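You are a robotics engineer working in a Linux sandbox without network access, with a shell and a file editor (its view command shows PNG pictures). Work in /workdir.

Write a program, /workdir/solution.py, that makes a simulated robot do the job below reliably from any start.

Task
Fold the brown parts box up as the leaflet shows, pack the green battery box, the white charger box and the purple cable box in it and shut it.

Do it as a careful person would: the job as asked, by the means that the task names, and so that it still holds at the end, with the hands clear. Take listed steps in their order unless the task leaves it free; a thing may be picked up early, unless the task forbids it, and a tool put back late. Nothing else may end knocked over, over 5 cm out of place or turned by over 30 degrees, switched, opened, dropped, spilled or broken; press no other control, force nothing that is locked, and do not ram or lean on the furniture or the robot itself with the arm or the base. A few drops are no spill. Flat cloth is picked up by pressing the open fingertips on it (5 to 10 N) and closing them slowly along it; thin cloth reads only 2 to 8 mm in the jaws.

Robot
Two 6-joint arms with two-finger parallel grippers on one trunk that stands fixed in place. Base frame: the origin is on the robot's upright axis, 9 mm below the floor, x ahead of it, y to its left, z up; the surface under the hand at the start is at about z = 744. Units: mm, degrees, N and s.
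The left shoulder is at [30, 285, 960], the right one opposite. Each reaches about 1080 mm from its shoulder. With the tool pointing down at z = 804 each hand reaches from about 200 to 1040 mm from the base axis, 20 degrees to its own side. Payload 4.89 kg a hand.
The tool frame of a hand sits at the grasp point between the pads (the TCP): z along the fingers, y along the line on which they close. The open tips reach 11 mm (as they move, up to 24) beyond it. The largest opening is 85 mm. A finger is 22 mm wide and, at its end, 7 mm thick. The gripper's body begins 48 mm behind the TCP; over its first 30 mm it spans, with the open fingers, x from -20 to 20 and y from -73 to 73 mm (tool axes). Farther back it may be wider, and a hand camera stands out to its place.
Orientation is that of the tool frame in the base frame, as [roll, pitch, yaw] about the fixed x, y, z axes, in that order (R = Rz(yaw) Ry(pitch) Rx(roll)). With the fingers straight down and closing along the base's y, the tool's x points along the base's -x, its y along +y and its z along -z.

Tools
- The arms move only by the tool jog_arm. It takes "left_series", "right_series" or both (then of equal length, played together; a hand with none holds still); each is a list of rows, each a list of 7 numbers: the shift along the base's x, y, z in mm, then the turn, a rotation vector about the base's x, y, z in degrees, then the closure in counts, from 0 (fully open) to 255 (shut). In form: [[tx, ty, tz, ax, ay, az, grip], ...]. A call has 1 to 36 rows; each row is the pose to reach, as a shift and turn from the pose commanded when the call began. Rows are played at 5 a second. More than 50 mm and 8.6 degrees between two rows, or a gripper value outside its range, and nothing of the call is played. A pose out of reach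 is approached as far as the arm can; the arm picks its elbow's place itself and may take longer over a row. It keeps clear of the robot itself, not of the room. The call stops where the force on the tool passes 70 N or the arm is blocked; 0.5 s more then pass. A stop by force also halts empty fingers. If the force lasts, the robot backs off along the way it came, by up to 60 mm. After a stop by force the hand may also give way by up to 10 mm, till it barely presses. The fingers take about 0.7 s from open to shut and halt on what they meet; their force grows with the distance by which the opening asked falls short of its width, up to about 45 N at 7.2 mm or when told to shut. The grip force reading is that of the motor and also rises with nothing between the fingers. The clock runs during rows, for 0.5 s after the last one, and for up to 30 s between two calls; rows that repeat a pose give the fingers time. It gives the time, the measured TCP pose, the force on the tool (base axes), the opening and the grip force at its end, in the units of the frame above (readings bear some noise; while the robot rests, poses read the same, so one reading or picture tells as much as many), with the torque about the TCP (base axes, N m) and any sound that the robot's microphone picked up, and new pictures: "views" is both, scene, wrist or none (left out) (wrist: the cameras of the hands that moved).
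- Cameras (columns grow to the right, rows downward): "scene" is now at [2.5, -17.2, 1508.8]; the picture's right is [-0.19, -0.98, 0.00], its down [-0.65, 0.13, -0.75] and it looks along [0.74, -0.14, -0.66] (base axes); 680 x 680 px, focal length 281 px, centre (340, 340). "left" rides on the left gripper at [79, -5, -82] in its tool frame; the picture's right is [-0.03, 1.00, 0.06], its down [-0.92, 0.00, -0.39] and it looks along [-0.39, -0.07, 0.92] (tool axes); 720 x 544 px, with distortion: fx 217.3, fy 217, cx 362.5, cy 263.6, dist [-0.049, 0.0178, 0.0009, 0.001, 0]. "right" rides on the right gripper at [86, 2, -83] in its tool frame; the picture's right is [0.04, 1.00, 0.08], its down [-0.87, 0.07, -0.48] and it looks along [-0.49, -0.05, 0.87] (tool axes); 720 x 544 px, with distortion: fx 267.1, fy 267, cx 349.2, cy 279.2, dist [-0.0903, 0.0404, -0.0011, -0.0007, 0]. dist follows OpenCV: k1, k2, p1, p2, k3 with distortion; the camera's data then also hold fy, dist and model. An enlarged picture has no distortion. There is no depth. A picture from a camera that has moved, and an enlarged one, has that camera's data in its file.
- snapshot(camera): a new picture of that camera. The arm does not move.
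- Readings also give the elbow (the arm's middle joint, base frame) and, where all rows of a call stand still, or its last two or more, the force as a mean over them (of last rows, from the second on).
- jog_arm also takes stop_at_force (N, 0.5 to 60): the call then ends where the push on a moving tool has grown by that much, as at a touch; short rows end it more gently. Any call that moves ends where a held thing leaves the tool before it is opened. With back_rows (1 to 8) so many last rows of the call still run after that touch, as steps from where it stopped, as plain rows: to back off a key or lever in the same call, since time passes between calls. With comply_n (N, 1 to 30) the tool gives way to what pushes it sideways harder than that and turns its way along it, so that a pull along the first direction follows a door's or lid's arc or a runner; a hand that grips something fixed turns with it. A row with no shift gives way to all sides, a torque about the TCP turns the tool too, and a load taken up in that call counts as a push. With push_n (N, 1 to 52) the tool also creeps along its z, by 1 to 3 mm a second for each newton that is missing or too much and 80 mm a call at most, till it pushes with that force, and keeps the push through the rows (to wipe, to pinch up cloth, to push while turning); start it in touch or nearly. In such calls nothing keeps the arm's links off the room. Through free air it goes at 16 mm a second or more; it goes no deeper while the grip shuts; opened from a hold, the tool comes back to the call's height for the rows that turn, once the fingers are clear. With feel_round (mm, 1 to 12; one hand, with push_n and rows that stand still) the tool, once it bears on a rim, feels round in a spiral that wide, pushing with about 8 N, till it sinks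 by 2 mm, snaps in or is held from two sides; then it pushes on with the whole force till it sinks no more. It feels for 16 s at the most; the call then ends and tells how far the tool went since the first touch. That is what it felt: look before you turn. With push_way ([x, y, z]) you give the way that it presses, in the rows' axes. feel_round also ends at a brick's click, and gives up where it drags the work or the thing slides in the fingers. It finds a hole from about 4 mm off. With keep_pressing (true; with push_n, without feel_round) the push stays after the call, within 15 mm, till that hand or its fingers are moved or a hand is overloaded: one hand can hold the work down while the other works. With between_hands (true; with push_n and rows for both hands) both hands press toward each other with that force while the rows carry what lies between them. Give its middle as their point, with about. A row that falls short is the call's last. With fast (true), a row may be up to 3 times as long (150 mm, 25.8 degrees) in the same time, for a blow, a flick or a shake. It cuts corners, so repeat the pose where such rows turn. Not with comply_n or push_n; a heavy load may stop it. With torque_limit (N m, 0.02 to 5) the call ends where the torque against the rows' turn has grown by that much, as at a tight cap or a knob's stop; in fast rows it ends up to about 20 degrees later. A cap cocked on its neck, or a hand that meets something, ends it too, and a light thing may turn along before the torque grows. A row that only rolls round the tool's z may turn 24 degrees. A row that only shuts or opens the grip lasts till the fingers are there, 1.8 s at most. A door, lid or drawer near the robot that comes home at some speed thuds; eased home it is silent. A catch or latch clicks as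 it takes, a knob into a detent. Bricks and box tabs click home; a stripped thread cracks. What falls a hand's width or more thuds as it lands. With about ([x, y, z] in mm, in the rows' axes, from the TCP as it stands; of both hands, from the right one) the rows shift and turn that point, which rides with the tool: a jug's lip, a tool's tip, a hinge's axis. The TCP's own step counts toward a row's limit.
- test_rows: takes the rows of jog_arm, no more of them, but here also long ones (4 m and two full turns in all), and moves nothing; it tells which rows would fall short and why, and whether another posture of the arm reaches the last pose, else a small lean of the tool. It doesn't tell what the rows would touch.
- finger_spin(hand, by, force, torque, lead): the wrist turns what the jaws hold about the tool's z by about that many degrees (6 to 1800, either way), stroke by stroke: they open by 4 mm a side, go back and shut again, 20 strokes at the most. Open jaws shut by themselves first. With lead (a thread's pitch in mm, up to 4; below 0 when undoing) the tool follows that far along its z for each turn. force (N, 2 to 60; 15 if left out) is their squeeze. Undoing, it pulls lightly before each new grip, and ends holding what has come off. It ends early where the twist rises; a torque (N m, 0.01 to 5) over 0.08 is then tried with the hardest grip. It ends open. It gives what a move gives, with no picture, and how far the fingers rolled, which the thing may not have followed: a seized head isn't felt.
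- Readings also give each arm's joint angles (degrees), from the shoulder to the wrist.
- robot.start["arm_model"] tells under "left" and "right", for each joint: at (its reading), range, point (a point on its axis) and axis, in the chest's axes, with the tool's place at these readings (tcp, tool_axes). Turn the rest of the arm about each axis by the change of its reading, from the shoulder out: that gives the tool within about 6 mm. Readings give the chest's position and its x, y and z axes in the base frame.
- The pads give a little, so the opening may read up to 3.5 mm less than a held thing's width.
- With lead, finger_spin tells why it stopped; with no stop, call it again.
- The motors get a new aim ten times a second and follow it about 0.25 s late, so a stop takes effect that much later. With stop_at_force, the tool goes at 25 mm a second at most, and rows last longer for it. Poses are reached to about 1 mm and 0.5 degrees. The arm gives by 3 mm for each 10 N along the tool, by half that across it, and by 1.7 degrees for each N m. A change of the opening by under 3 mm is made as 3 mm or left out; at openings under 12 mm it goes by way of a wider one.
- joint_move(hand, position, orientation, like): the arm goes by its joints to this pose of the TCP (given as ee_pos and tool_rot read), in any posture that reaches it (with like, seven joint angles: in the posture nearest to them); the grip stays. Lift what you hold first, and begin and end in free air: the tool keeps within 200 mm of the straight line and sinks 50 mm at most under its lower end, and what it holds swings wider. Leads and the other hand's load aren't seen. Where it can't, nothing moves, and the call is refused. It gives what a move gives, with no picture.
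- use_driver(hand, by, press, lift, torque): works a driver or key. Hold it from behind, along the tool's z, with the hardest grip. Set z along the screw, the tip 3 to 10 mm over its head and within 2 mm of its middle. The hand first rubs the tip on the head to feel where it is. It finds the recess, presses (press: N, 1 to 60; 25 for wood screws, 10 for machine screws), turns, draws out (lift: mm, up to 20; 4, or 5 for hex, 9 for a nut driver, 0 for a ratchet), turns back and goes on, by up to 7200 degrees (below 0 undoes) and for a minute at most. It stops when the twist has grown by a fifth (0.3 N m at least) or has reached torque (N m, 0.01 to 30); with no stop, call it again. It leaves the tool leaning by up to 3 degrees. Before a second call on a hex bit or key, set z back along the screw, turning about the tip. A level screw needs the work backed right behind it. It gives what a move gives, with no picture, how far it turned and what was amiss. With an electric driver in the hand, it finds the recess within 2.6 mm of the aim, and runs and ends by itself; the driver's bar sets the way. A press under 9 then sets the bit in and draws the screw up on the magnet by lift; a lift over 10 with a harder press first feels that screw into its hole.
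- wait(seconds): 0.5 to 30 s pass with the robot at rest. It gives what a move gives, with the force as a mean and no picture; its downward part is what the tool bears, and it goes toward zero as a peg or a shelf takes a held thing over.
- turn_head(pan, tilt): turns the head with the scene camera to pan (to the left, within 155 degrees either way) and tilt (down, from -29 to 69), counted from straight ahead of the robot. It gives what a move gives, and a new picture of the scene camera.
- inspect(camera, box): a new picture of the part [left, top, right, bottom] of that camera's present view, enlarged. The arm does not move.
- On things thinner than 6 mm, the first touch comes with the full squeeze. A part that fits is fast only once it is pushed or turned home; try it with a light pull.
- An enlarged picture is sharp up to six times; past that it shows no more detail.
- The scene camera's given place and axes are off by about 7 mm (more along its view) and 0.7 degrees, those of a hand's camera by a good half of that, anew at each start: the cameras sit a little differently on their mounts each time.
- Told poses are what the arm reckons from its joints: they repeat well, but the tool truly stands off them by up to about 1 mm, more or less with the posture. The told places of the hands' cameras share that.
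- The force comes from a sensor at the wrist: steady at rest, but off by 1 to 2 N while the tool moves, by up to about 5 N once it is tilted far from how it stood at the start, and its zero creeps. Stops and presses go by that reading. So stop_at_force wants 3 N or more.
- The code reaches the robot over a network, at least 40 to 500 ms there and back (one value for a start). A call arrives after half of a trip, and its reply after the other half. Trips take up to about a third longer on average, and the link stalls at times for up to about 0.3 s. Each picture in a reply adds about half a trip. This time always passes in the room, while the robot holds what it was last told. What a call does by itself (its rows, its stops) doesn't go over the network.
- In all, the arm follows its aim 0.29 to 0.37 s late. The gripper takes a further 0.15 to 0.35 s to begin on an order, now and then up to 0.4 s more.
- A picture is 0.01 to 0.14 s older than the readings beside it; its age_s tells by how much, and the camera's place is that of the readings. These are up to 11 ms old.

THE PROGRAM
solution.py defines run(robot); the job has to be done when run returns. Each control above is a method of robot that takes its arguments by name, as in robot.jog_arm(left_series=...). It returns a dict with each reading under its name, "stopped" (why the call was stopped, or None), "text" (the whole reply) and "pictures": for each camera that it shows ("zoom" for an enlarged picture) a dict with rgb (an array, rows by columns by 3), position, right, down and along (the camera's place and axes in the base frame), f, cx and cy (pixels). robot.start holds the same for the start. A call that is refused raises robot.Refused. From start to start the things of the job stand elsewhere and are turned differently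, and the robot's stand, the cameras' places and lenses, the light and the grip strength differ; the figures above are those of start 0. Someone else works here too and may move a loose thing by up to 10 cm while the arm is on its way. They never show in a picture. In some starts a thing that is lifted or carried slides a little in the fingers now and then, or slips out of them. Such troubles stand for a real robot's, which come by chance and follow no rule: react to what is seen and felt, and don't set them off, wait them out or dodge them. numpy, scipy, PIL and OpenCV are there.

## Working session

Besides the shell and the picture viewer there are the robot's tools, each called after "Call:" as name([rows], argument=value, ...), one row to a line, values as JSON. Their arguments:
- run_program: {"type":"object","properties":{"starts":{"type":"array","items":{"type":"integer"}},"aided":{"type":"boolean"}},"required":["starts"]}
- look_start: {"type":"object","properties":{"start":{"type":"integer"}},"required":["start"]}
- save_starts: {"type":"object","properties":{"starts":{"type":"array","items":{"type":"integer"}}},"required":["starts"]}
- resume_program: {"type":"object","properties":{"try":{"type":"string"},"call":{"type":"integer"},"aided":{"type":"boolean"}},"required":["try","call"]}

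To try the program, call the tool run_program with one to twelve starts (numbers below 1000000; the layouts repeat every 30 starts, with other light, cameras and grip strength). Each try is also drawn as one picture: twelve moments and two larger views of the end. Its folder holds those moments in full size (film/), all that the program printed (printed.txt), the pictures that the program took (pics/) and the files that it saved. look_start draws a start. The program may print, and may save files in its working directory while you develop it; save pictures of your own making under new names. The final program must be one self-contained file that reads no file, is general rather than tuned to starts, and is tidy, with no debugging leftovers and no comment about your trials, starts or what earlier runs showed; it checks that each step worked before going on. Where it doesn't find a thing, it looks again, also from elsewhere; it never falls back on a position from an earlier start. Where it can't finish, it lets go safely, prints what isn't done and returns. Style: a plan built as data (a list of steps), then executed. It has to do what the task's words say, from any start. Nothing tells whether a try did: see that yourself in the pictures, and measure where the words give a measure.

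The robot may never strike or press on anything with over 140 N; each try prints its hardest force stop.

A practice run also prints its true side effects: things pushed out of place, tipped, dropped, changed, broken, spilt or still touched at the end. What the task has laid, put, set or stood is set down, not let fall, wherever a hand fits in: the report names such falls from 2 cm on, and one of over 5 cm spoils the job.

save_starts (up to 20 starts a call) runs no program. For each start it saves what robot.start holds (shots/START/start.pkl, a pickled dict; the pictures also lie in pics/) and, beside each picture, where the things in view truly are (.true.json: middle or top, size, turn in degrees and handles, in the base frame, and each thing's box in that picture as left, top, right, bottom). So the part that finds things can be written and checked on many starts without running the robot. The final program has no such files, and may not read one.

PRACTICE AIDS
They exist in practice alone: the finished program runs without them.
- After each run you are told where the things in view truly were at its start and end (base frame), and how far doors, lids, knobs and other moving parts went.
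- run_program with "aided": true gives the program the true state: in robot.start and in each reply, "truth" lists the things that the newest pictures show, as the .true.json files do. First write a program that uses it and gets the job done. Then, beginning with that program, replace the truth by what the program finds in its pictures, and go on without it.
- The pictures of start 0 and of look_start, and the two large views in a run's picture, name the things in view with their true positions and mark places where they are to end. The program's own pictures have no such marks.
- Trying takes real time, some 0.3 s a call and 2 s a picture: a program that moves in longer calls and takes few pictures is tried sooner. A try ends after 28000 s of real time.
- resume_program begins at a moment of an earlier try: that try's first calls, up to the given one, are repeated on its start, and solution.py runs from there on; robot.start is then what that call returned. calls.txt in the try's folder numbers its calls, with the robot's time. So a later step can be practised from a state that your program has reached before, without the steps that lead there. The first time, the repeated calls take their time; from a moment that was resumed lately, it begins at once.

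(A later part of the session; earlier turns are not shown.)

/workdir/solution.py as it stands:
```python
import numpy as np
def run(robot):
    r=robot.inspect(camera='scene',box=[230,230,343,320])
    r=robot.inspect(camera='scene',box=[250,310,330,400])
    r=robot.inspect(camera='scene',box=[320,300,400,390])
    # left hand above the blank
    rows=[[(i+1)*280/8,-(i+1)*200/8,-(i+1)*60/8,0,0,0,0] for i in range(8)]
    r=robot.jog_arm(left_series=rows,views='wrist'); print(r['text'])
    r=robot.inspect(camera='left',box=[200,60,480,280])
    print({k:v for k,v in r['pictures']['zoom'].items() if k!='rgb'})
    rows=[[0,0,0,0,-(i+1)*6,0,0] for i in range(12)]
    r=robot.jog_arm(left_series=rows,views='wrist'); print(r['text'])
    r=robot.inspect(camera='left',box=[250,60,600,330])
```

Call:
run_program(starts=[0], aided=true)

```text
start 0: the program ran to its end; ended at 10 s after 7 calls; force stops 0; side effects: none; picture: runs/003_start0/film.png
truly, at the start (base frame, mm): brown parts box middle [780.0, -43.0, 745.0], turned -168.0 degrees; green battery box middle [773.0, -473.0, 753.0], turned 139.0 degrees; brown parts box inside top [780.0, -44.0, 746.0], turned -168.0 degrees; white charger box middle [879.0, 243.0, 756.0], turned -28.0 degrees; purple cable box middle [957.0, -370.0, 754.0], turned 86.0 degrees; brown parts box right front ear middle [634.0, 35.0, 745.0], turned to -0.0 degrees (shut 90.0, open 0.0); brown parts box inner wall middle [746.0, 116.0, 745.0], turned to -0.0 degrees (shut 90.0, open 0.0); brown parts box wall top middle [752.0, 89.0, 745.0], turned to -0.0 degrees (shut 90.0, open 0.0); brown parts box right lid wing middle [708.0, -274.0, 745.0], turned to 0.0 degrees (shut 90.0, open 0.0); brown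 parts box front wall middle [758.0, 61.0, 745.0], turned to -0.0 degrees (shut 90.0, open 0.0); brown parts box right side middle [655.0, -69.0, 745.0], turned to 0.0 degrees (shut 90.0, open 0.0); brown parts box lid flap middle [843.0, -342.0, 745.0], turned to 0.0 degrees (shut 90.0, open 0.0); brown parts box right back ear middle [677.0, -172.0, 745.0], turned to 0.0 degrees (shut 90.0, open 0.0); brown parts box lid middle [823.0, -246.0, 745.0], turned to 0.0 degrees (shut 90.0, open 0.0)
truly, at the end (base frame, mm): brown parts box middle [780.0, -43.0, 745.0], turned -168.0 degrees; green battery box middle [773.0, -473.0, 753.0], turned 139.0 degrees; brown parts box inside top [780.0, -44.0, 746.0], turned -168.0 degrees; white charger box middle [879.0, 243.0, 756.0], turned -28.0 degrees; purple cable box middle [957.0, -370.0, 754.0], turned 86.0 degrees; brown parts box left side middle [904.0, -16.0, 745.0], turned to 0.0 degrees (shut 90.0, open 0.0); brown parts box front wall middle [758.0, 61.0, 745.0], turned to -0.0 degrees (shut 90.0, open 0.0); brown parts box back wall middle [802.0, -146.0, 745.0], turned to -0.0 degrees (shut 90.0, open 0.0); brown parts box wall top middle [752.0, 89.0, 745.0], turned to -0.0 degrees (shut 90.0, open 0.0); brown parts box left front ear middle [881.0, 88.0, 745.0], turned to -0.0 degrees (shut 90.0, open 0.0); brown parts box left back ear middle [925.0, -119.0, 745.0], turned to 0.0 degrees (shut 90.0, open 0.0); brown parts box inner wall middle [746.0, 116.0, 745.0], turned to -0.0 degrees (shut 90.0, open 0.0); brown parts box right side middle [655.0, -69.0, 745.0], turned to 0.0 degrees (shut 90.0, open 0.0); brown parts box right front ear middle [634.0, 35.0, 745.0], turned to -0.0 degrees (shut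 90.0, open 0.0); brown parts box right back ear middle [677.0, -172.0, 745.0], turned to 0.0 degrees (shut 90.0, open 0.0); brown parts box lid middle [823.0, -246.0, 745.0], turned to 0.0 degrees (shut 90.0, open 0.0)
truly, parts that move: brown parts box right front ear turns from 90 (shut) to 0 (open) degrees: -0 at the start, -0 to -0 on the way, -0 at the end; brown parts box inner wall turns from 90 (shut) to 0 (open) degrees: -0 at the start, -0 to -0 on the way, -0 at the end; brown parts box wall top turns from 90 (shut) to 0 (open) degrees: -0 at the start, -0 to -0 on the way, -0 at the end; brown parts box right lid wing turns from 90 (shut) to 0 (open) degrees: 0 at the start, 0 to 0 on the way, 0 at the end; brown parts box front wall turns from 90 (shut) to 0 (open) degrees: -0 at the start, -0 to -0 on the way, -0 at the end; brown parts box right side turns from 90 (shut) to 0 (open) degrees: 0 at the start, 0 to 0 on the way, 0 at the end; brown parts box lid flap turns from 90 (shut) to 0 (open) degrees: 0 at the start, 0 to 0 on the way, 0 at the end; brown parts box right back ear turns from 90 (shut) to 0 (open) degrees: 0 at the start, 0 to 0 on the way, 0 at the end
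time: 4.5
left_ee_pos: [811.2, -21.6, 961.6]
left_tool_rot: [179.9, 0.0, 180.0]
left_ft_force: [0.1, 0.3, -0.2]
left_ft_torque: [-0.05, 0.01, -0.01]
left_grip_width: 85.0
left_finger_force: 0.2
left_joint angles: [21.6, 60.9, 0.0, 23.7, 84.5, 90.1, 21.7]
left_elbow: [403.0, 277.0, 1166.9]
right_ee_pos: [630.1, -414.0, 1082.3]
right_tool_rot: [-180.0, 0.1, -179.9]
right_ft_force: [0.3, 1.1, 0.2]
right_ft_torque: [-0.17, 0.08, -0.01]
right_grip_width: 85.0
right_finger_force: 0.0
right_joint angles: [-13.0, 8.9, 0.0, 89.2, 98.2, 90.0, -13.1]
right_elbow: [126.0, -428.1, 1380.3]
left joints allow a turn about the tool's z of: [190.0, -150.0]
chest position: [-0.1, 0.2, 960.1]
chest axes: [[1.0, -0.0001, 0.0002], [0.0001, 1.0, 0.0], [-0.0002, 0.0, 1.0]]
head pan, tilt: [-11.0, 41.5]
{'position': array([ 732.8,  -26. , 1043.5]), 'right': array([ 0.0298,  0.9977, -0.0616]), 'down': array([ 0.92  , -0.0033,  0.392 ]), 'along': array([ 0.3909, -0.0684, -0.9179]), 'f': 519.3, 'cx': 416.8, 'cy': 506.4, 'age_s': 0.104}
time: 8.7
left_ee_pos: [811.2, -21.1, 962.0]
left_tool_rot: [-179.8, 72.0, -180.0]
left_ft_force: [0.6, -2.1, 0.8]
left_ft_torque: [0.15, 0.18, 0.26]
left_grip_width: 85.0
left_finger_force: 0.0
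left_joint angles: [28.9, 54.3, 0.0, 78.2, 202.3, 117.2, 9.6]
left_elbow: [359.0, 246.9, 1208.0]
right_ee_pos: [630.4, -414.0, 1082.0]
right_tool_rot: [-180.0, 0.0, -179.9]
right_ft_force: [-0.3, 1.0, 0.2]
right_ft_torque: [-0.16, 0.0, -0.01]
right_grip_width: 85.0
right_finger_force: 0.1
right_joint angles: [-13.0, 9.0, 0.0, 89.2, 98.2, 90.0, -13.1]
right_elbow: [126.0, -428.1, 1380.3]
left joints allow a turn about the tool's z of: [180.0, -160.0]
chest position: [0.0, 0.2, 960.1]
chest axes: [[1.0, 0.0, -0.0001], [0.0, 1.0, 0.0], [0.0001, 0.0, 1.0]]
head pan, tilt: [-11.0, 41.5]
```

```bash
cd /workdir; ls -R runs/003_start0; cat runs/003_start0/calls.txt
```

```text
runs/003_start0:
calls.txt
film
film.png
pics
printed.txt
solution.py

runs/003_start0/film:
00_0s.png
01_0s.png
02_0s.png
03_5s.png
04_5s.png
05_5s.png
06_5s.png
07_5s.png
08_5s.png
09_10s.png
10_10s.png
11_10s.png

runs/003_start0/pics:
000_left.json
000_left.png
000_right.json
000_right.png
000_scene.json
000_scene.png
001_zoom.json
001_zoom.png
002_zoom.json
002_zoom.png
003_zoom.json
003_zoom.png
004_left.json
004_left.png
005_zoom.json
005_zoom.png
007_left.json
007_left.png
008_zoom.json
008_zoom.png
1 0.2 s inspect
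2 0.9 s inspect
3 1.6 s inspect
4 4.5 s jog_arm
5 5.1 s inspect
6 8.7 s jog_arm
7 9.5 s inspect
```

View /workdir/runs/003_start0/pics/001_zoom.png

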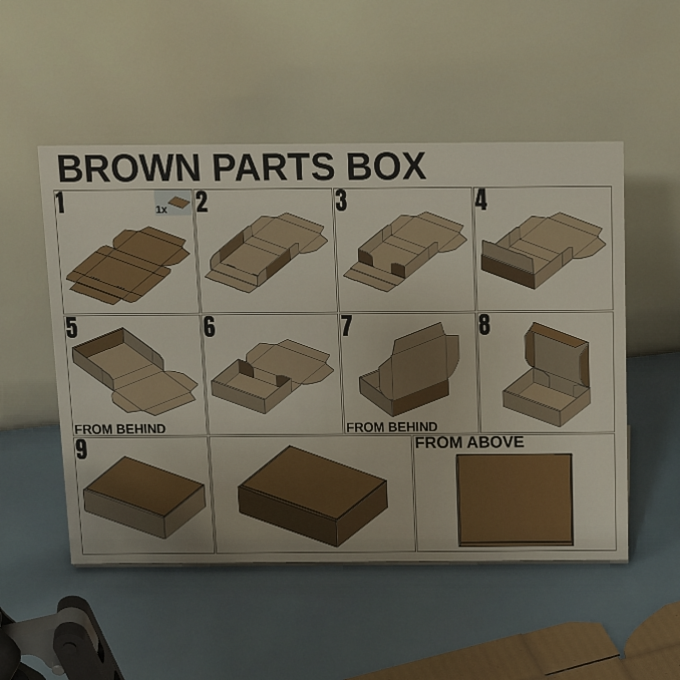

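View /workdir/runs/003_start0/pics/004_left.png

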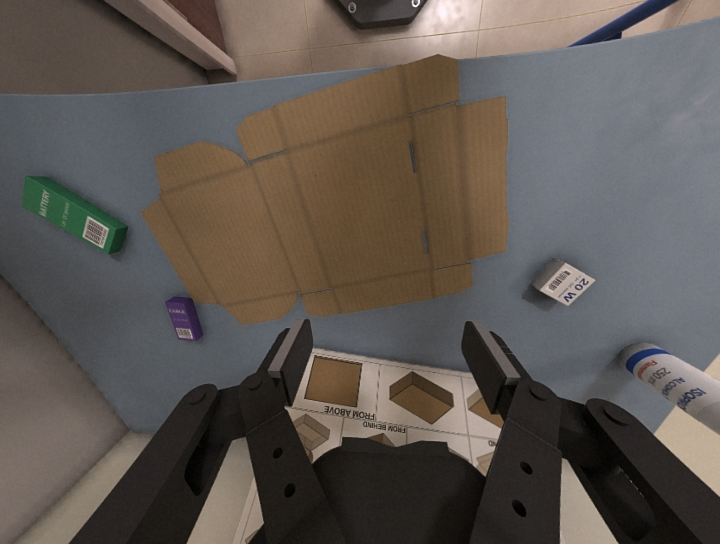

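View /workdir/runs/003_start0/pics/005_zoom.png

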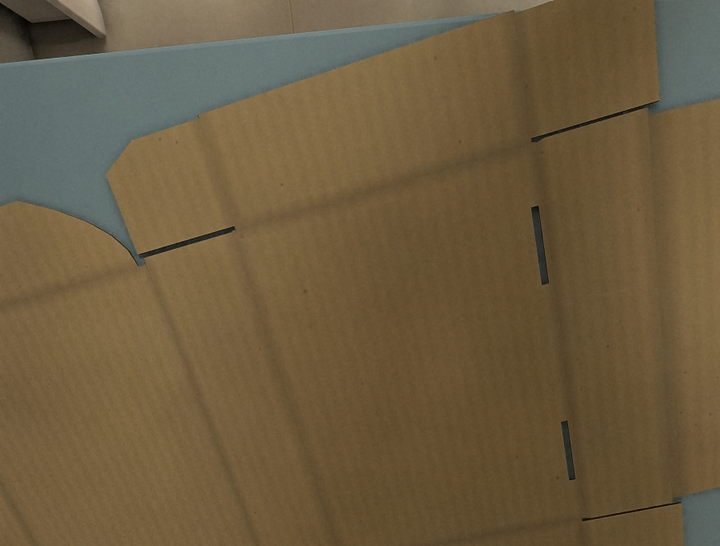

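View /workdir/runs/003_start0/pics/008_zoom.png

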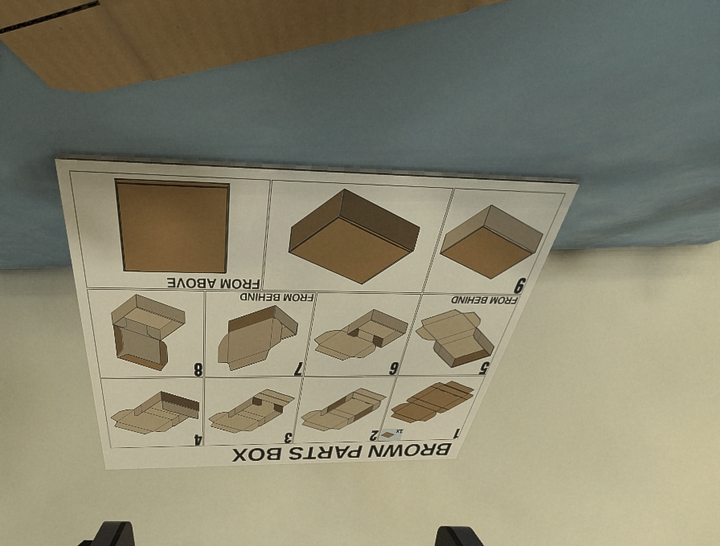

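View /workdir/runs/003_start0/film.png

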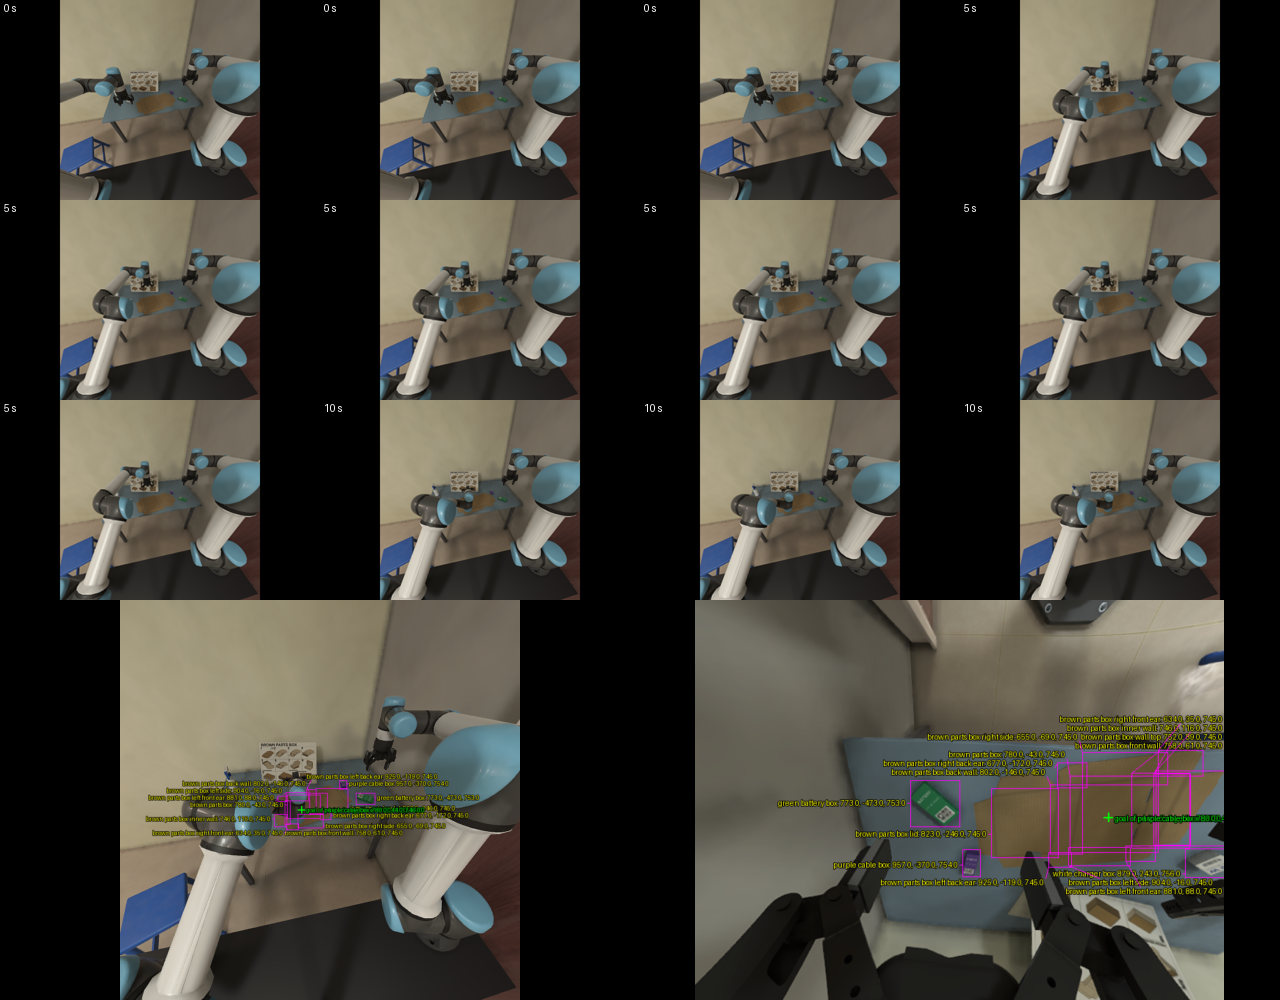

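View /workdir/dev/m1.png

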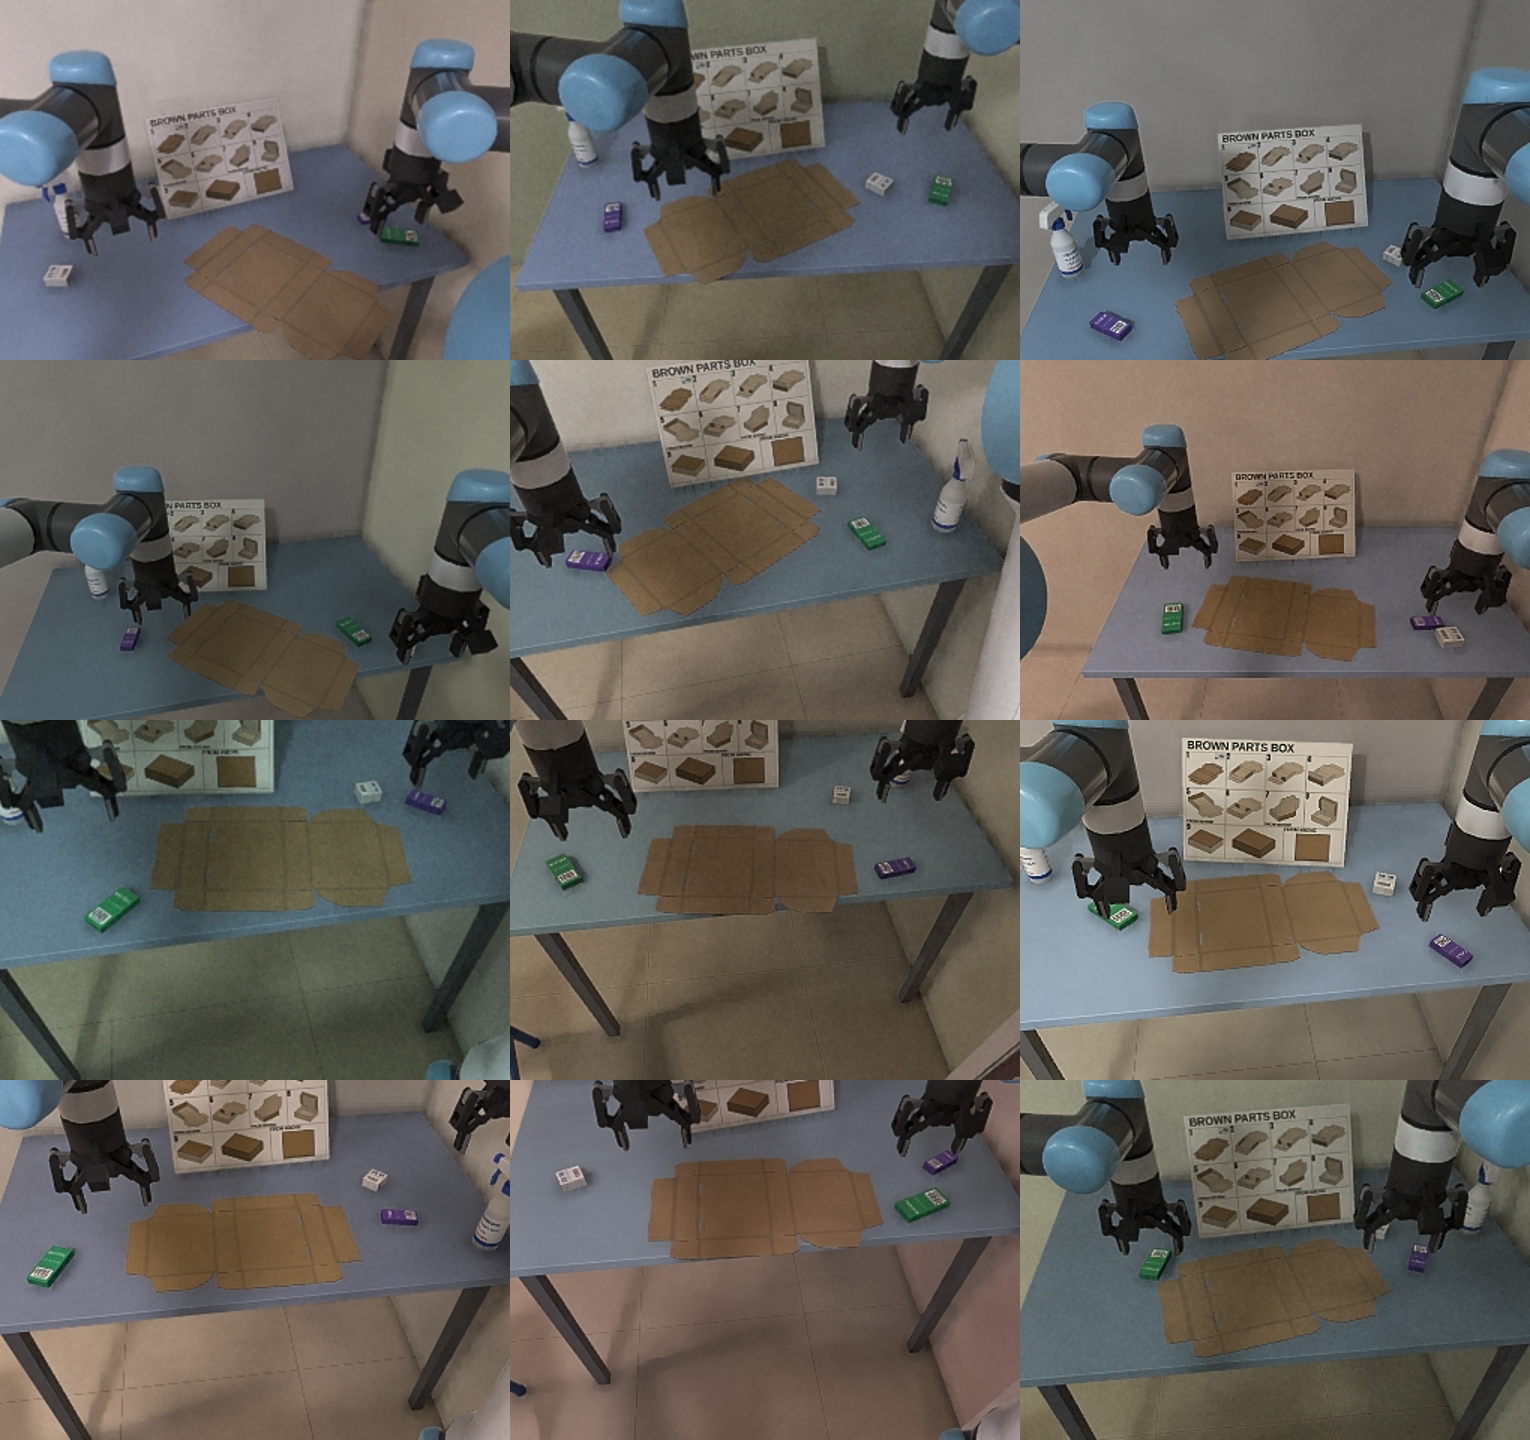

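```bash
cd /workdir; cat > dev/geom.py <<'E'
import json,numpy as np,collections
acc=collections.defaultdict(lambda:collections.defaultdict(list))
for s in range(30):
    th={}
    for c in ['scene','left','right']:
        for t in json.load(open(f'shots/{s}/pics/000_{c}.true.json'))['things']:
            th[t['name']]=t
    b=th['brown parts box']; c=np.array(b['centre'])
    d=None
    for n in ['brown parts box lid flap','brown parts box lid']:
        if n in th: d=np.array(th[n]['centre'])-c;break
    if d is None: continue
    a=np.arctan2(d[1],d[0])-np.pi/2
    R=np.array([[np.cos(a),-np.sin(a),0],[np.sin(a),np.cos(a),0],[0,0,1]])
    for n,t in th.items():
        if n.startswith('brown parts box ') and 'pivot' in t:
            for k in ['centre','pivot']: acc[n][k].append(R.T@(np.array(t[k])-c))
            if 'handles' in t: acc[n]['h'].append(R.T@(np.array(t['handles'][0])-c))
            acc[n]['axis'].append(R.T@np.array(t['axis']))
            acc[n]['now'].append([t['now']])
for n in acc:
    print(n[16:],len(acc[n]['now']),{k:(np.round(np.mean(v,0),1).tolist(),float(np.round(np.std(v,0).max(),1))) for k,v in acc[n].items()})
E
python3 dev/geom.py; python3 -c "
from PIL import Image
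im=Image.open('runs/003_start0/pics/001_zoom.png').crop((50,185,620,440)).resize((1710,765),Image.LANCZOS); im.save('dev/leaf.png')"
```

```text
right front ear 21 {'centre': ([126.8, -106.5, 0.0], 0.4), 'pivot': ([127.4, -77.1, 0.0], 0.4), 'h': ([122.4, -129.2, 0.0], 0.5), 'axis': ([-1.0, 0.0, 0.0], 0.0), 'now': ([0.0], 0.0)}
inner wall 21 {'centre': ([0.0, -162.1, 0.0], 0.5), 'pivot': ([-0.0, -136.3, 0.0], 0.5), 'h': ([-0.0, -179.7, 0.0], 0.5), 'axis': ([-1.0, 0.0, 0.0], 0.0), 'now': ([0.0], 0.0)}
wall top 20 {'centre': ([-0.1, -134.0, 0.0], 0.4), 'pivot': ([0.0, -131.7, 0.0], 0.5), 'axis': ([-1.0, 0.0, 0.0], 0.0), 'now': ([0.0], 0.0)}
right lid wing 24 {'centre': ([117.8, 211.4, 0.0], 0.4), 'pivot': ([97.5, 208.1, 0.0], 0.4), 'h': ([134.4, 223.9, 0.0], 0.4), 'axis': ([-0.0, -1.0, 0.0], 0.0), 'now': ([0.0], 0.0)}
front wall 19 {'centre': ([0.1, -105.8, 0.0], 0.4), 'pivot': ([0.1, -79.5, 0.0], 0.5), 'axis': ([-1.0, 0.0, 0.0], 0.0), 'now': ([0.0], 0.0)}
right side 21 {'centre': ([127.1, -0.1, 0.0], 0.3), 'pivot': ([100.9, -0.0, 0.0], 0.4), 'axis': ([-0.0, -1.0, 0.0], 0.0), 'now': ([0.0], 0.0)}
lid flap 25 {'centre': ([0.0, 305.7, 0.0], 0.4), 'pivot': ([-0.1, 283.7, 0.0], 0.4), 'h': ([-0.1, 320.7, 0.0], 0.4), 'axis': ([1.0, -0.0, 0.0], 0.0), 'now': ([0.0], 0.0)}
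right back ear 22 {'centre': ([126.6, 105.1, 0.0], 0.4), 'pivot': ([127.4, 77.2, 0.0], 0.4), 'h': ([122.5, 126.1, 0.0], 0.4), 'axis': ([1.0, -0.0, 0.0], 0.0), 'now': ([0.0], 0.0)}
lid 22 {'centre': ([-0.0, 207.8, 0.0], 0.5), 'pivot': ([-0.0, 131.6, 0.0], 0.4), 'axis': ([1.0, -0.0, 0.0], 0.0), 'now': ([0.0], 0.0)}
left lid wing 14 {'centre': ([-118.0, 211.5, 0.0], 0.5), 'pivot': ([-97.4, 208.2, 0.0], 0.4), 'h': ([-134.5, 224.0, 0.0], 0.5), 'axis': ([-0.0, 1.0, 0.0], 0.0), 'now': ([0.0], 0.0)}
left back ear 5 {'centre': ([-126.6, 105.0, 0.0], 0.5), 'pivot': ([-127.4, 77.1, 0.0], 0.5), 'h': ([-116.1, 126.4, 0.0], 0.4), 'axis': ([1.0, -0.0, 0.0], 0.0), 'now': ([0.0], 0.0)}
left front ear 8 {'centre': ([-126.7, -106.4, 0.0], 0.5), 'pivot': ([-127.6, -77.1, 0.0], 0.6), 'h': ([-116.3, -128.8, 0.0], 0.5), 'axis': ([-1.0, 0.0, 0.0], 0.0), 'now': ([0.0], 0.0)}
back wall 18 {'centre': ([0.0, 105.7, 0.0], 0.4), 'pivot': ([0.0, 79.7, 0.0], 0.3), 'axis': ([1.0, -0.0, 0.0], 0.0), 'now': ([0.0], 0.0)}
left side 5 {'centre': ([-127.2, 0.0, 0.0], 0.4), 'pivot': ([-101.0, 0.2, 0.0], 0.5), 'axis': ([0.0, 1.0, 0.0], 0.0), 'now': ([0.0], 0.0)}
```

View /workdir/dev/leaf.png

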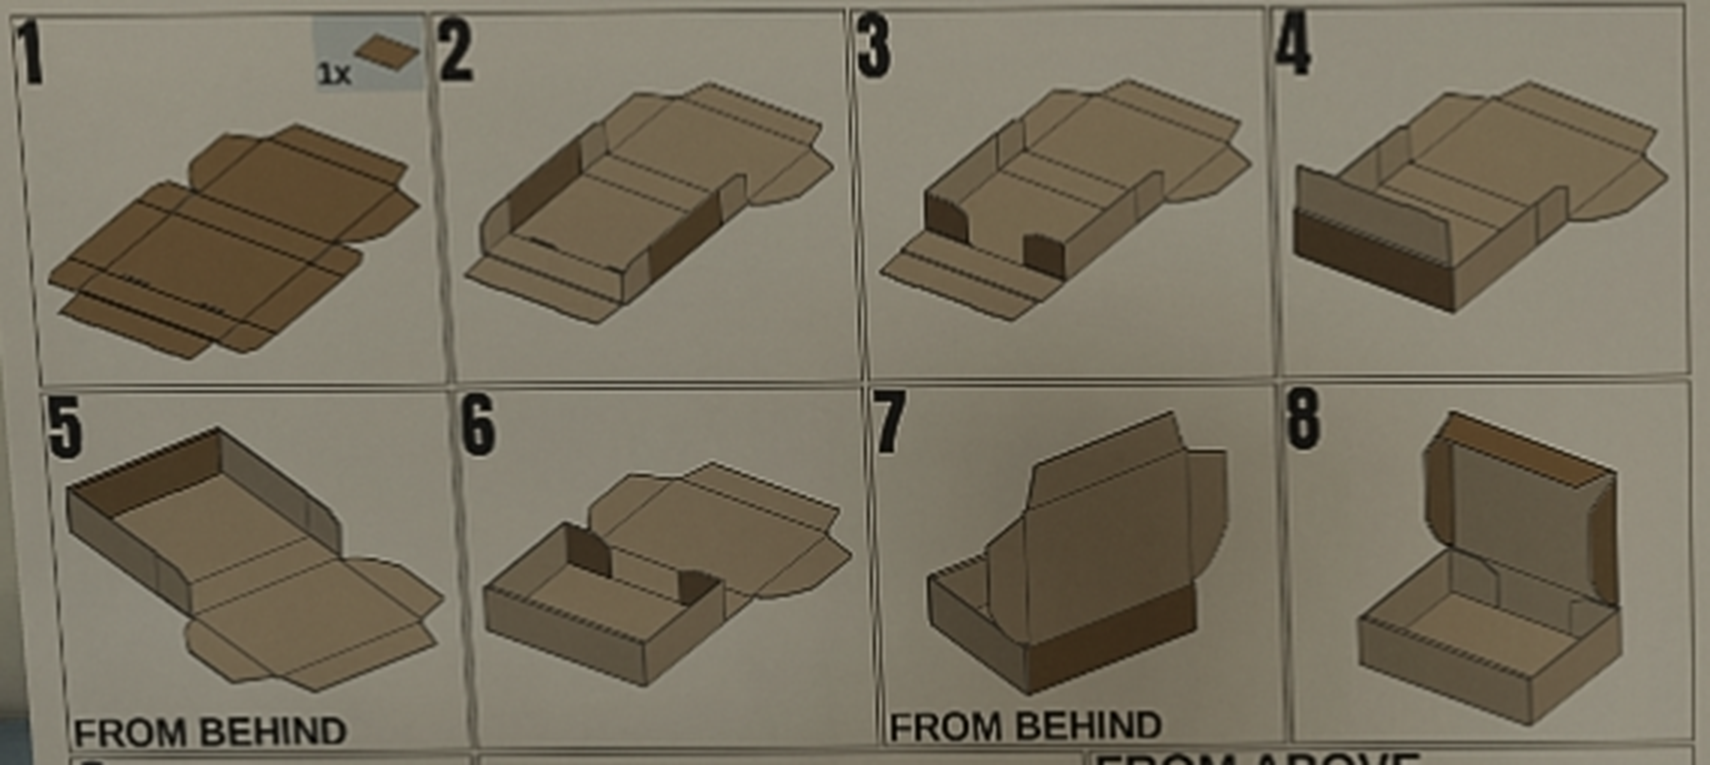

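```bash
cd /workdir
python3 - <<'E'
import pickle,numpy as np
from scipy.spatial.transform import Rotation as Ro
for s in range(0,30,2):
    st=pickle.load(open(f'/workdir/shots/{s}/start.pkl','rb'))
    o=[]
    for h in ['left','right']:
        R=Ro.from_euler('xyz',st[h+'_tool_rot'],degrees=True).as_matrix(); p=np.array(st[h+'_ee_pos']); c=st['pictures'][h]
        o.append((np.round(R.T@(c['position']-p)).tolist(),np.round(R.T@c['along'],2).tolist(),c['f'],c['rgb'].shape[:2],c.get('model')))
    c=st['pictures']['scene']
    print(s,o,c['position'],c['f'],st['head pan, tilt'],st['chest position'])
E
cat > dev/xlib.py <<'E'
import numpy as np, cv2
from scipy.spatial.transform import Rotation as Ro
np.set_printoptions(precision=1,suppress=True,linewidth=200)
def V(*a): return np.array(a,float)
def unit(v): v=np.asarray(v,float); return v/np.linalg.norm(v)
def rot(axis,deg): return Ro.from_rotvec(unit(axis)*np.radians(deg)).as_matrix()
def frame(z,y):
    z=unit(z); y=unit(np.asarray(y,float)-z*np.dot(y,z)); return np.column_stack([np.cross(y,z),y,z])
X,Y,Z=np.eye(3)
class Rig:
    def __init__(s,robot):
        s.r=robot; s.last=robot.start; s.cmd={}; s.grip={}
        for h in ('left','right'):
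            s.sync(h); s.grip[h]=0 if s.last[h+'_grip_width']>80 else 255
    def pose(s,h): return np.array(s.last[h+'_ee_pos'],float),Ro.from_euler('xyz',s.last[h+'_tool_rot'],degrees=True).as_matrix()
    def sync(s,h): s.cmd[h]=s.pose(h)
    def force(s,h): return np.array(s.last[h+'_ft_force'])
    def play(s,paths,**kw):
        n=max(len(p) for p in paths.values())
        for i in range(0,n,36):
            a={}
            for h,P in paths.items():
                P=(list(P)+[P[-1]]*n)[:n][i:i+36]; p0,R0=s.cmd[h]
                a[h+'_series']=[[*map(float,p-p0),*map(float,Ro.from_matrix(R@R0.T).as_rotvec(degrees=True)),int(g)] for p,R,g in P]
                s.cmd[h]=P[-1][:2]; s.grip[h]=P[-1][2]
            s.last=s.r.jog_arm(**a,**kw)
            if s.last['stopped']:
                if 'stop_at_force' not in kw: print('STOP',s.last['stopped'])
                for h in paths: s.sync(h)
                return s.last
            for k in s.last:
                if k not in s.r.start and 'joints allow' not in k and k!='truth': print('   NOTE',k,s.last[k])
        return s.last
    def line(s,h,pts,step=40,turn=8):
        p0,R0=s.cmd[h]; g0=s.grip[h]; out=[]
        for w in pts:
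            p=p0 if w[0] is None else np.asarray(w[0],float); R=w[1] if len(w)>1 and w[1] is not None else R0; g=w[2] if len(w)>2 and w[2] is not None else g0
            rv=Ro.from_matrix(R@R0.T).as_rotvec()
            n=int(max(1,np.ceil(np.linalg.norm(p-p0)/step),np.ceil(np.degrees(np.linalg.norm(rv))/turn)))
            out+=[(p0+(p-p0)*k/n,Ro.from_rotvec(rv*k/n).as_matrix()@R0,g) for k in range(1,n+1)]
            p0,R0,g0=p,R,g
        return out
    def go(s,h,p=None,R=None,g=None,step=40,**kw): return s.play({h:s.line(h,[(p,R,g)],step)},**kw)
    def via(s,h,pts,step=40,**kw): return s.play({h:s.line(h,pts,step)},**kw)
    def by(s,h,d,step=40,**kw): return s.go(h,s.cmd[h][0]+np.asarray(d,float),step=step,**kw)
    def show(s,tag,*hs):
        print(tag,'t',s.last['time'],s.last['stopped'] or '',*[f"| {h[0]} p{s.pose(h)[0]} err{s.pose(h)[0]-s.cmd[h][0]} F{s.force(h)} w{s.last[h+'_grip_width']}" for h in hs])
def things(r):
    t=r['truth']
    if isinstance(t,dict): t=t.get('things',t)
    return {x['name'].replace('brown parts box ',''):x for x in t}
def angles(r,tag=''):
    T=things(r); b=T.get('brown parts box',{})
    print('   ANG',tag,r.get('time'),b.get('centre'),b.get('yaw'),b.get('tilt'),{k:v['now'] for k,v in T.items() if 'now' in v and abs(v['now'])>0.5})
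class Box:
    def __init__(s,c,yaw): s.c=np.array(c,float); s.R=rot(Z,yaw)
    def p(s,x,y=None,z=None): return s.c+s.R@(V(x,y,z) if y is not None else x)
    def d(s,x,y,z): return s.R@V(x,y,z)
def truebox(r):
    b=things(r)['brown parts box']; return Box([*b['centre'][:2],b['foot_top_z'][0]],b['yaw'])
E
cat > dev/e1.py <<'E'
def run(robot):
    g=Rig(robot); B=truebox(robot.start); print(type(robot.start['truth']))
    RL=frame(B.d(0,0.45,-1),B.d(0,-1,0)); RR=frame(-Z,B.d(1,0,0))
    print(RR)
    g.play({'left':g.line('left',[(B.p(0,-40,80),RL,255)]),'right':g.line('right',[(B.p(0,380,80),None,255)])}); g.show('above','left','right')
    g.go('right',B.p(0,380,35)); g.go('right',B.p(0,380,10),step=2,stop_at_force=4); g.show('touch table','right'); print(g.last['text'])
    g.last=robot.wait(seconds=0.5); g.show('wait','right')
    g.by('right',[0,0,0]); g.show('zero move','right')
    for i in range(4): g.by('right',[0,0,1]); g.show('up1','right')
    g.by('right',[0,0,100]); g.show('up','right')
    g.go('left',B.p(0,-40,35)); g.go('left',B.p(0,-40,5),step=2,stop_at_force=4); g.show('touch base','left')
    g.by('left',[0,0,-4]); g.show('press','left')
    g.go('right',B.p(170,50,120),RR); g.show('r above','left','right')
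    g.go('right',B.p(170,50,26),views='both'); g.show('r low','left','right'); angles(g.last)
    r=robot.inspect(camera='scene',box=[240,280,380,420]); angles(r)
E
cat dev/xlib.py dev/e1.py > solution.py
```

```text
0 [([79.0, -5.0, -82.0], [-0.39, -0.07, 0.92], 217.3, (544, 720), 'radial'), ([86.0, 1.0, -84.0], [-0.49, -0.05, 0.87], 267.1, (544, 720), 'radial')] [   2.5  -17.2 1508.8] 280.8 [-11.0, 41.5] [0.0, 0.2, 960.1]
2 [([75.0, 0.0, -80.0], [-0.35, -0.01, 0.93], 239.0, (544, 720), 'radial'), ([76.0, -5.0, -82.0], [-0.36, -0.07, 0.93], 350.7, (544, 720), 'radial')] [   2.4   -2.1 1505.6] 288.5 [-1.3, 43.5] [-0.0, -0.0, 959.9]
4 [([76.0, 1.0, -78.0], [-0.48, 0.01, 0.88], 228.9, (544, 720), 'radial'), ([84.0, 3.0, -81.0], [-0.45, 0.07, 0.89], 207.6, (544, 720), 'radial')] [   7.6  -11.3 1517.8] 275.5 [-6.9, 35.8] [-0.1, -0.1, 959.9]
6 [([76.0, 5.0, -83.0], [-0.45, 0.03, 0.89], 246.9, (544, 720), 'radial'), ([75.0, 1.0, -79.0], [-0.46, -0.07, 0.89], 247.8, (544, 720), 'radial')] [  -3.1  -29.9 1504.9] 342.5 [-19.8, 43.9] [-0.1, 0.1, 960.1]
8 [([81.0, -0.0, -83.0], [-0.46, -0.01, 0.89], 215.4, (544, 720), 'radial'), ([79.0, 2.0, -82.0], [-0.49, -0.0, 0.87], 238.9, (544, 720), 'radial')] [ -12.3  -21.  1488.8] 268.2 [-15.9, 55.1] [0.3, -0.1, 960.0]
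10 [([82.0, 2.0, -82.0], [-0.43, -0.01, 0.9], 198.4, (544, 720), 'radial'), ([78.0, 4.0, -82.0], [-0.47, 0.01, 0.88], 222.4, (544, 720), 'radial')] [   2.4  -21.6 1510.5] 335.4 [-13.7, 40.4] [-0.1, 0.0, 960.0]
12 [([80.0, -1.0, -83.0], [-0.47, 0.01, 0.88], 219.3, (544, 720), 'radial'), ([79.0, 3.0, -81.0], [-0.46, -0.04, 0.89], 221.9, (544, 720), 'radial')] [ 4.0000e-01 -3.5800e+01  1.5161e+03] 285.1 [-22.5, 36.9] [-0.2, 0.0, 959.9]
14 [([85.0, 5.0, -83.0], [-0.39, -0.01, 0.92], 220.5, (544, 720), 'radial'), ([80.0, -0.0, -84.0], [-0.46, -0.06, 0.89], 238.3, (544, 720), 'radial')] [ 9.9000e+00 -1.4000e+00  1.5224e+03] 297.4 [-0.9, 33.1] [-0.0, -0.0, 960.1]
16 [([79.0, 0.0, -83.0], [-0.45, 0.04, 0.89], 219.9, (544, 720), 'radial'), ([79.0, -5.0, -82.0], [-0.36, -0.06, 0.93], 228.7, (544, 720), 'radial')] [  -3.6  -20.5 1499.8] 307.4 [-14.0, 47.3] [-0.1, -0.1, 960.1]
18 [([78.0, 0.0, -84.0], [-0.39, 0.01, 0.92], 235.2, (544, 720), 'radial'), ([79.0, 4.0, -84.0], [-0.48, 0.03, 0.88], 216.8, (544, 720), 'radial')] [  -8.3  -17.7 1492.4] 349.3 [-12.8, 52.5] [-0.2, 0.0, 960.1]
20 [([83.0, -3.0, -84.0], [-0.46, 0.05, 0.89], 252.0, (544, 720), 'radial'), ([79.0, 4.0, -84.0], [-0.48, -0.04, 0.88], 190.4, (544, 720), 'radial')] [ 6.0000e-01 -1.1100e+01  1.5036e+03] 326.1 [-7.3, 44.7] [-0.2, -0.1, 959.9]
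22 [([82.0, 5.0, -84.0], [-0.47, 0.05, 0.88], 221.9, (544, 720), 'radial'), ([80.0, -4.0, -82.0], [-0.45, 0.01, 0.89], 230.8, (544, 720), 'radial')] [ -10.1   -5.7 1488.2] 302.3 [-4.3, 55.5] [0.1, 0.1, 960.0]
24 [([87.0, -2.0, -85.0], [-0.4, 0.06, 0.92], 241.3, (544, 720), 'radial'), ([78.0, 2.0, -84.0], [-0.4, -0.02, 0.92], 205.3, (544, 720), 'radial')] [   1.7   -6.7 1504.8] 269.5 [-4.4, 44.0] [0.2, 0.1, 959.9]
26 [([83.0, 1.0, -81.0], [-0.44, 0.02, 0.9], 230.2, (544, 720), 'radial'), ([82.0, 2.0, -79.0], [-0.39, -0.03, 0.92], 225.1, (544, 720), 'radial')] [ -10.    43.9 1504.4] 322.6 [30.1, 44.3] [0.1, 0.1, 960.0]
28 [([78.0, 1.0, -80.0], [-0.38, 0.0, 0.92], 234.8, (544, 720), 'radial'), ([82.0, -3.0, -80.0], [-0.5, -0.02, 0.86], 238.5, (544, 720), 'radial')] [   7.2   -5.4 1515.8] 332.8 [-3.4, 37.1] [0.1, -0.1, 960.1]
```

Call:
run_program(starts=[0], aided=true)

```text
start 0: the program ran to its end; ended at 28 s after 16 calls; force stops 0; side effects: order is still touched; picture: runs/004_start0/film.png
truly, at the start (base frame, mm): brown parts box middle [780.0, -43.0, 745.0], turned -168.0 degrees; green battery box middle [773.0, -473.0, 753.0], turned 139.0 degrees; brown parts box inside top [780.0, -44.0, 746.0], turned -168.0 degrees; white charger box middle [879.0, 243.0, 756.0], turned -28.0 degrees; purple cable box middle [957.0, -370.0, 754.0], turned 86.0 degrees; brown parts box right front ear middle [634.0, 35.0, 745.0], turned to -0.0 degrees (shut 90.0, open 0.0); brown parts box inner wall middle [746.0, 116.0, 745.0], turned to -0.0 degrees (shut 90.0, open 0.0); brown parts box wall top middle [752.0, 89.0, 745.0], turned to -0.0 degrees (shut 90.0, open 0.0); brown parts box right lid wing middle [708.0, -274.0, 745.0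], turned to 0.0 degrees (shut 90.0, open 0.0); brown parts box front wall middle [758.0, 61.0, 745.0], turned to -0.0 degrees (shut 90.0, open 0.0); brown parts box right side middle [655.0, -69.0, 745.0], turned to 0.0 degrees (shut 90.0, open 0.0); brown parts box lid flap middle [843.0, -342.0, 745.0], turned to 0.0 degrees (shut 90.0, open 0.0); brown parts box right back ear middle [677.0, -172.0, 745.0], turned to 0.0 degrees (shut 90.0, open 0.0); brown parts box lid middle [823.0, -246.0, 745.0], turned to 0.0 degrees (shut 90.0, open 0.0)
truly, at the end (base frame, mm): brown parts box middle [780.0, -43.0, 745.0], turned -168.0 degrees; green battery box middle [773.0, -473.0, 753.0], turned 139.0 degrees; brown parts box inside top [780.0, -44.0, 746.0], turned -168.0 degrees; white charger box middle [879.0, 243.0, 756.0], turned -28.0 degrees; purple cable box middle [957.0, -370.0, 754.0], turned 86.0 degrees; brown parts box front wall middle [758.0, 61.0, 745.0], turned to 0.0 degrees (shut 90.0, open 0.0); brown parts box right side middle [655.0, -69.0, 745.0], turned to 0.0 degrees (shut 90.0, open 0.0); brown parts box right back ear middle [678.0, -172.0, 745.0], turned to 0.0 degrees (shut 90.0, open 0.0); brown parts box wall top middle [752.0, 89.0, 745.0], turned to -0.0 degrees (shut 90.0, open 0.0); brown parts box inner wall middle [746.0, 116.0, 745.0], turned to -0.0 degrees (shut 90.0, open 0.0); brown parts box left side middle [904.0, -16.0, 745.0], turned to 0.0 degrees (shut 90.0, open 0.0); brown parts box left front ear middle [882.0, 88.0, 745.0], turned to 0.0 degrees (shut 90.0, open 0.0); brown parts box right front ear middle [634.0, 35.0, 745.0], turned to 0.0 degrees (shut 90.0, open 0.0); brown parts box back wall middle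 [802.0, -146.0, 745.0], turned to 0.0 degrees (shut 90.0, open 0.0); brown parts box right lid wing middle [708.0, -274.0, 745.0], turned to 0.0 degrees (shut 90.0, open 0.0); brown parts box left back ear middle [925.0, -119.0, 745.0], turned to 0.0 degrees (shut 90.0, open 0.0)
truly, parts that move: brown parts box right front ear turns from 90 (shut) to 0 (open) degrees: -0 at the start, -0 to -0 on the way, 0 at the end; brown parts box inner wall turns from 90 (shut) to 0 (open) degrees: -0 at the start, -0 to -0 on the way, -0 at the end; brown parts box wall top turns from 90 (shut) to 0 (open) degrees: -0 at the start, -0 to -0 on the way, -0 at the end; brown parts box right lid wing turns from 90 (shut) to 0 (open) degrees: 0 at the start, 0 to 0 on the way, 0 at the end; brown parts box front wall turns from 90 (shut) to 0 (open) degrees: -0 at the start, -0 to -0 on the way, 0 at the end; brown parts box right side turns from 90 (shut) to 0 (open) degrees: 0 at the start, 0 to 0 on the way, 0 at the end; brown parts box lid flap turns from 90 (shut) to 0 (open) degrees: 0 at the start, 0 to 0 on the way, 0 at the end; brown parts box right back ear turns from 90 (shut) to 0 (open) degrees: 0 at the start, 0 to 0 on the way, 0 at the end
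ol changed by as much as was asked; the commanded pose now lies on the row's line, as far along as the tool got | r p[ 859.4 -414.6  768.2] err[0. 0. 0.] F[-0.1  0.2  0.5] w0.0
time: 6.9
left_ee_pos: [772.0, -3.8, 824.4]
left_tool_rot: [-155.8, 0.2, -168.2]
left_ft_force: [1.1, -0.6, 1.0]
left_ft_torque: [0.13, 0.17, -0.08]
left_grip_width: 0.0
left_finger_force: 36.2
left_joint angles: [15.2, 49.6, 0.0, 72.8, 134.2, 68.7, 29.2]
left_elbow: [371.2, 327.9, 1235.0]
right_ee_pos: [859.4, -414.6, 768.2]
right_tool_rot: [-179.9, 0.0, -180.0]
right_ft_force: [-0.1, 0.2, 0.5]
right_ft_torque: [-0.03, 0.04, -0.01]
right_grip_width: 0.0
right_finger_force: 26.6
right_joint angles: [-9.2, 54.9, 0.0, 64.8, 119.7, 90.1, -9.3]
right_elbow: [404.0, -469.0, 1204.9]
right joints allow a turn about the tool's z of: [180.0, -160.0]
chest position: [0.0, 0.2, 960.1]
chest axes: [[1.0, 0.0, 0.0], [0.0, 1.0, 0.0], [0.0, 0.0, 1.0]]
head pan, tilt: [-11.0, 41.5]
stopped in row 8 (right hand): the force on the tool changed by as much as was asked; the commanded pose now lies on the row's line, as far along as the tool got
wait t 8.3  | r p[ 859.4 -414.7  768.2] err[ 0.  -0.1  0. ] F[0.  0.2 0. ] w0.0
   NOTE left_mean force [0.97, -0.48, 0.74]
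   NOTE right_mean force [-0.06, 0.13, 0.12]
zero move t 9.6  | r p[ 859.4 -414.7  768.2] err[ 0.  -0.1  0. ] F[-0.2  0.1  0. ] w0.0
up1 t 10.8  | r p[ 859.4 -414.7  769.2] err[ 0.  -0.1  0. ] F[-0.6  1.   0.6] w0.0
up1 t 12.1  | r p[ 859.5 -414.7  770.2] err[ 0.1 -0.1  0. ] F[-0.4  1.   0.3] w0.0
up1 t 13.4  | r p[ 859.3 -414.7  771.2] err[-0.1 -0.1  0. ] F[0.  1.  0.1] w0.0
up1 t 14.7  | r p[ 859.5 -414.7  772.3] err[ 0.1 -0.1  0.1] F[0. 1. 0.] w0.0
up t 16.4  | r p[ 859.  -414.5  871.9] err[-0.4  0.1 -0.3] F[-0.2  0.7 -0.3] w0.0
touch base t 20.3 stopped in row 7 (left hand): the force on the tool changed by as much as was asked; the commanded pose now lies on the row's line, as far along as the tool got | l p[772.2  -3.7 770.3] err[0. 0. 0.] F[ 1.4 -1.1  1.9] w0.0
press t 21.5  | l p[772.3  -3.8 769.6] err[ 0.1 -0.1  3.3] F[-0.7 -0.1  7.4] w0.0
r above t 25.2  | l p[772.3  -3.8 769.6] err[ 0.1 -0.1  3.3] F[ 0.2 -0.2  7.5] w0.0 | r p[ 623.7 -127.3  864.2] err[-0.4 -0.   0.2] F[-0.4  0.9  0.1] w0.0
r low t 26.8  | l p[772.3  -3.8 769.6] err[ 0.1 -0.1  3.3] F[-0.8  0.   7.7] w0.0 | r p[ 623.8 -127.1  769.8] err[-0.3  0.2 -0.2] F[0.  0.3 0.8] w0.0
   ANG  26.8 [780.0, -43.0, 745.0] -168.0 0 {}
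   ANG  None [780.0, -43.0, 745.0] -168.0 0 {}
```

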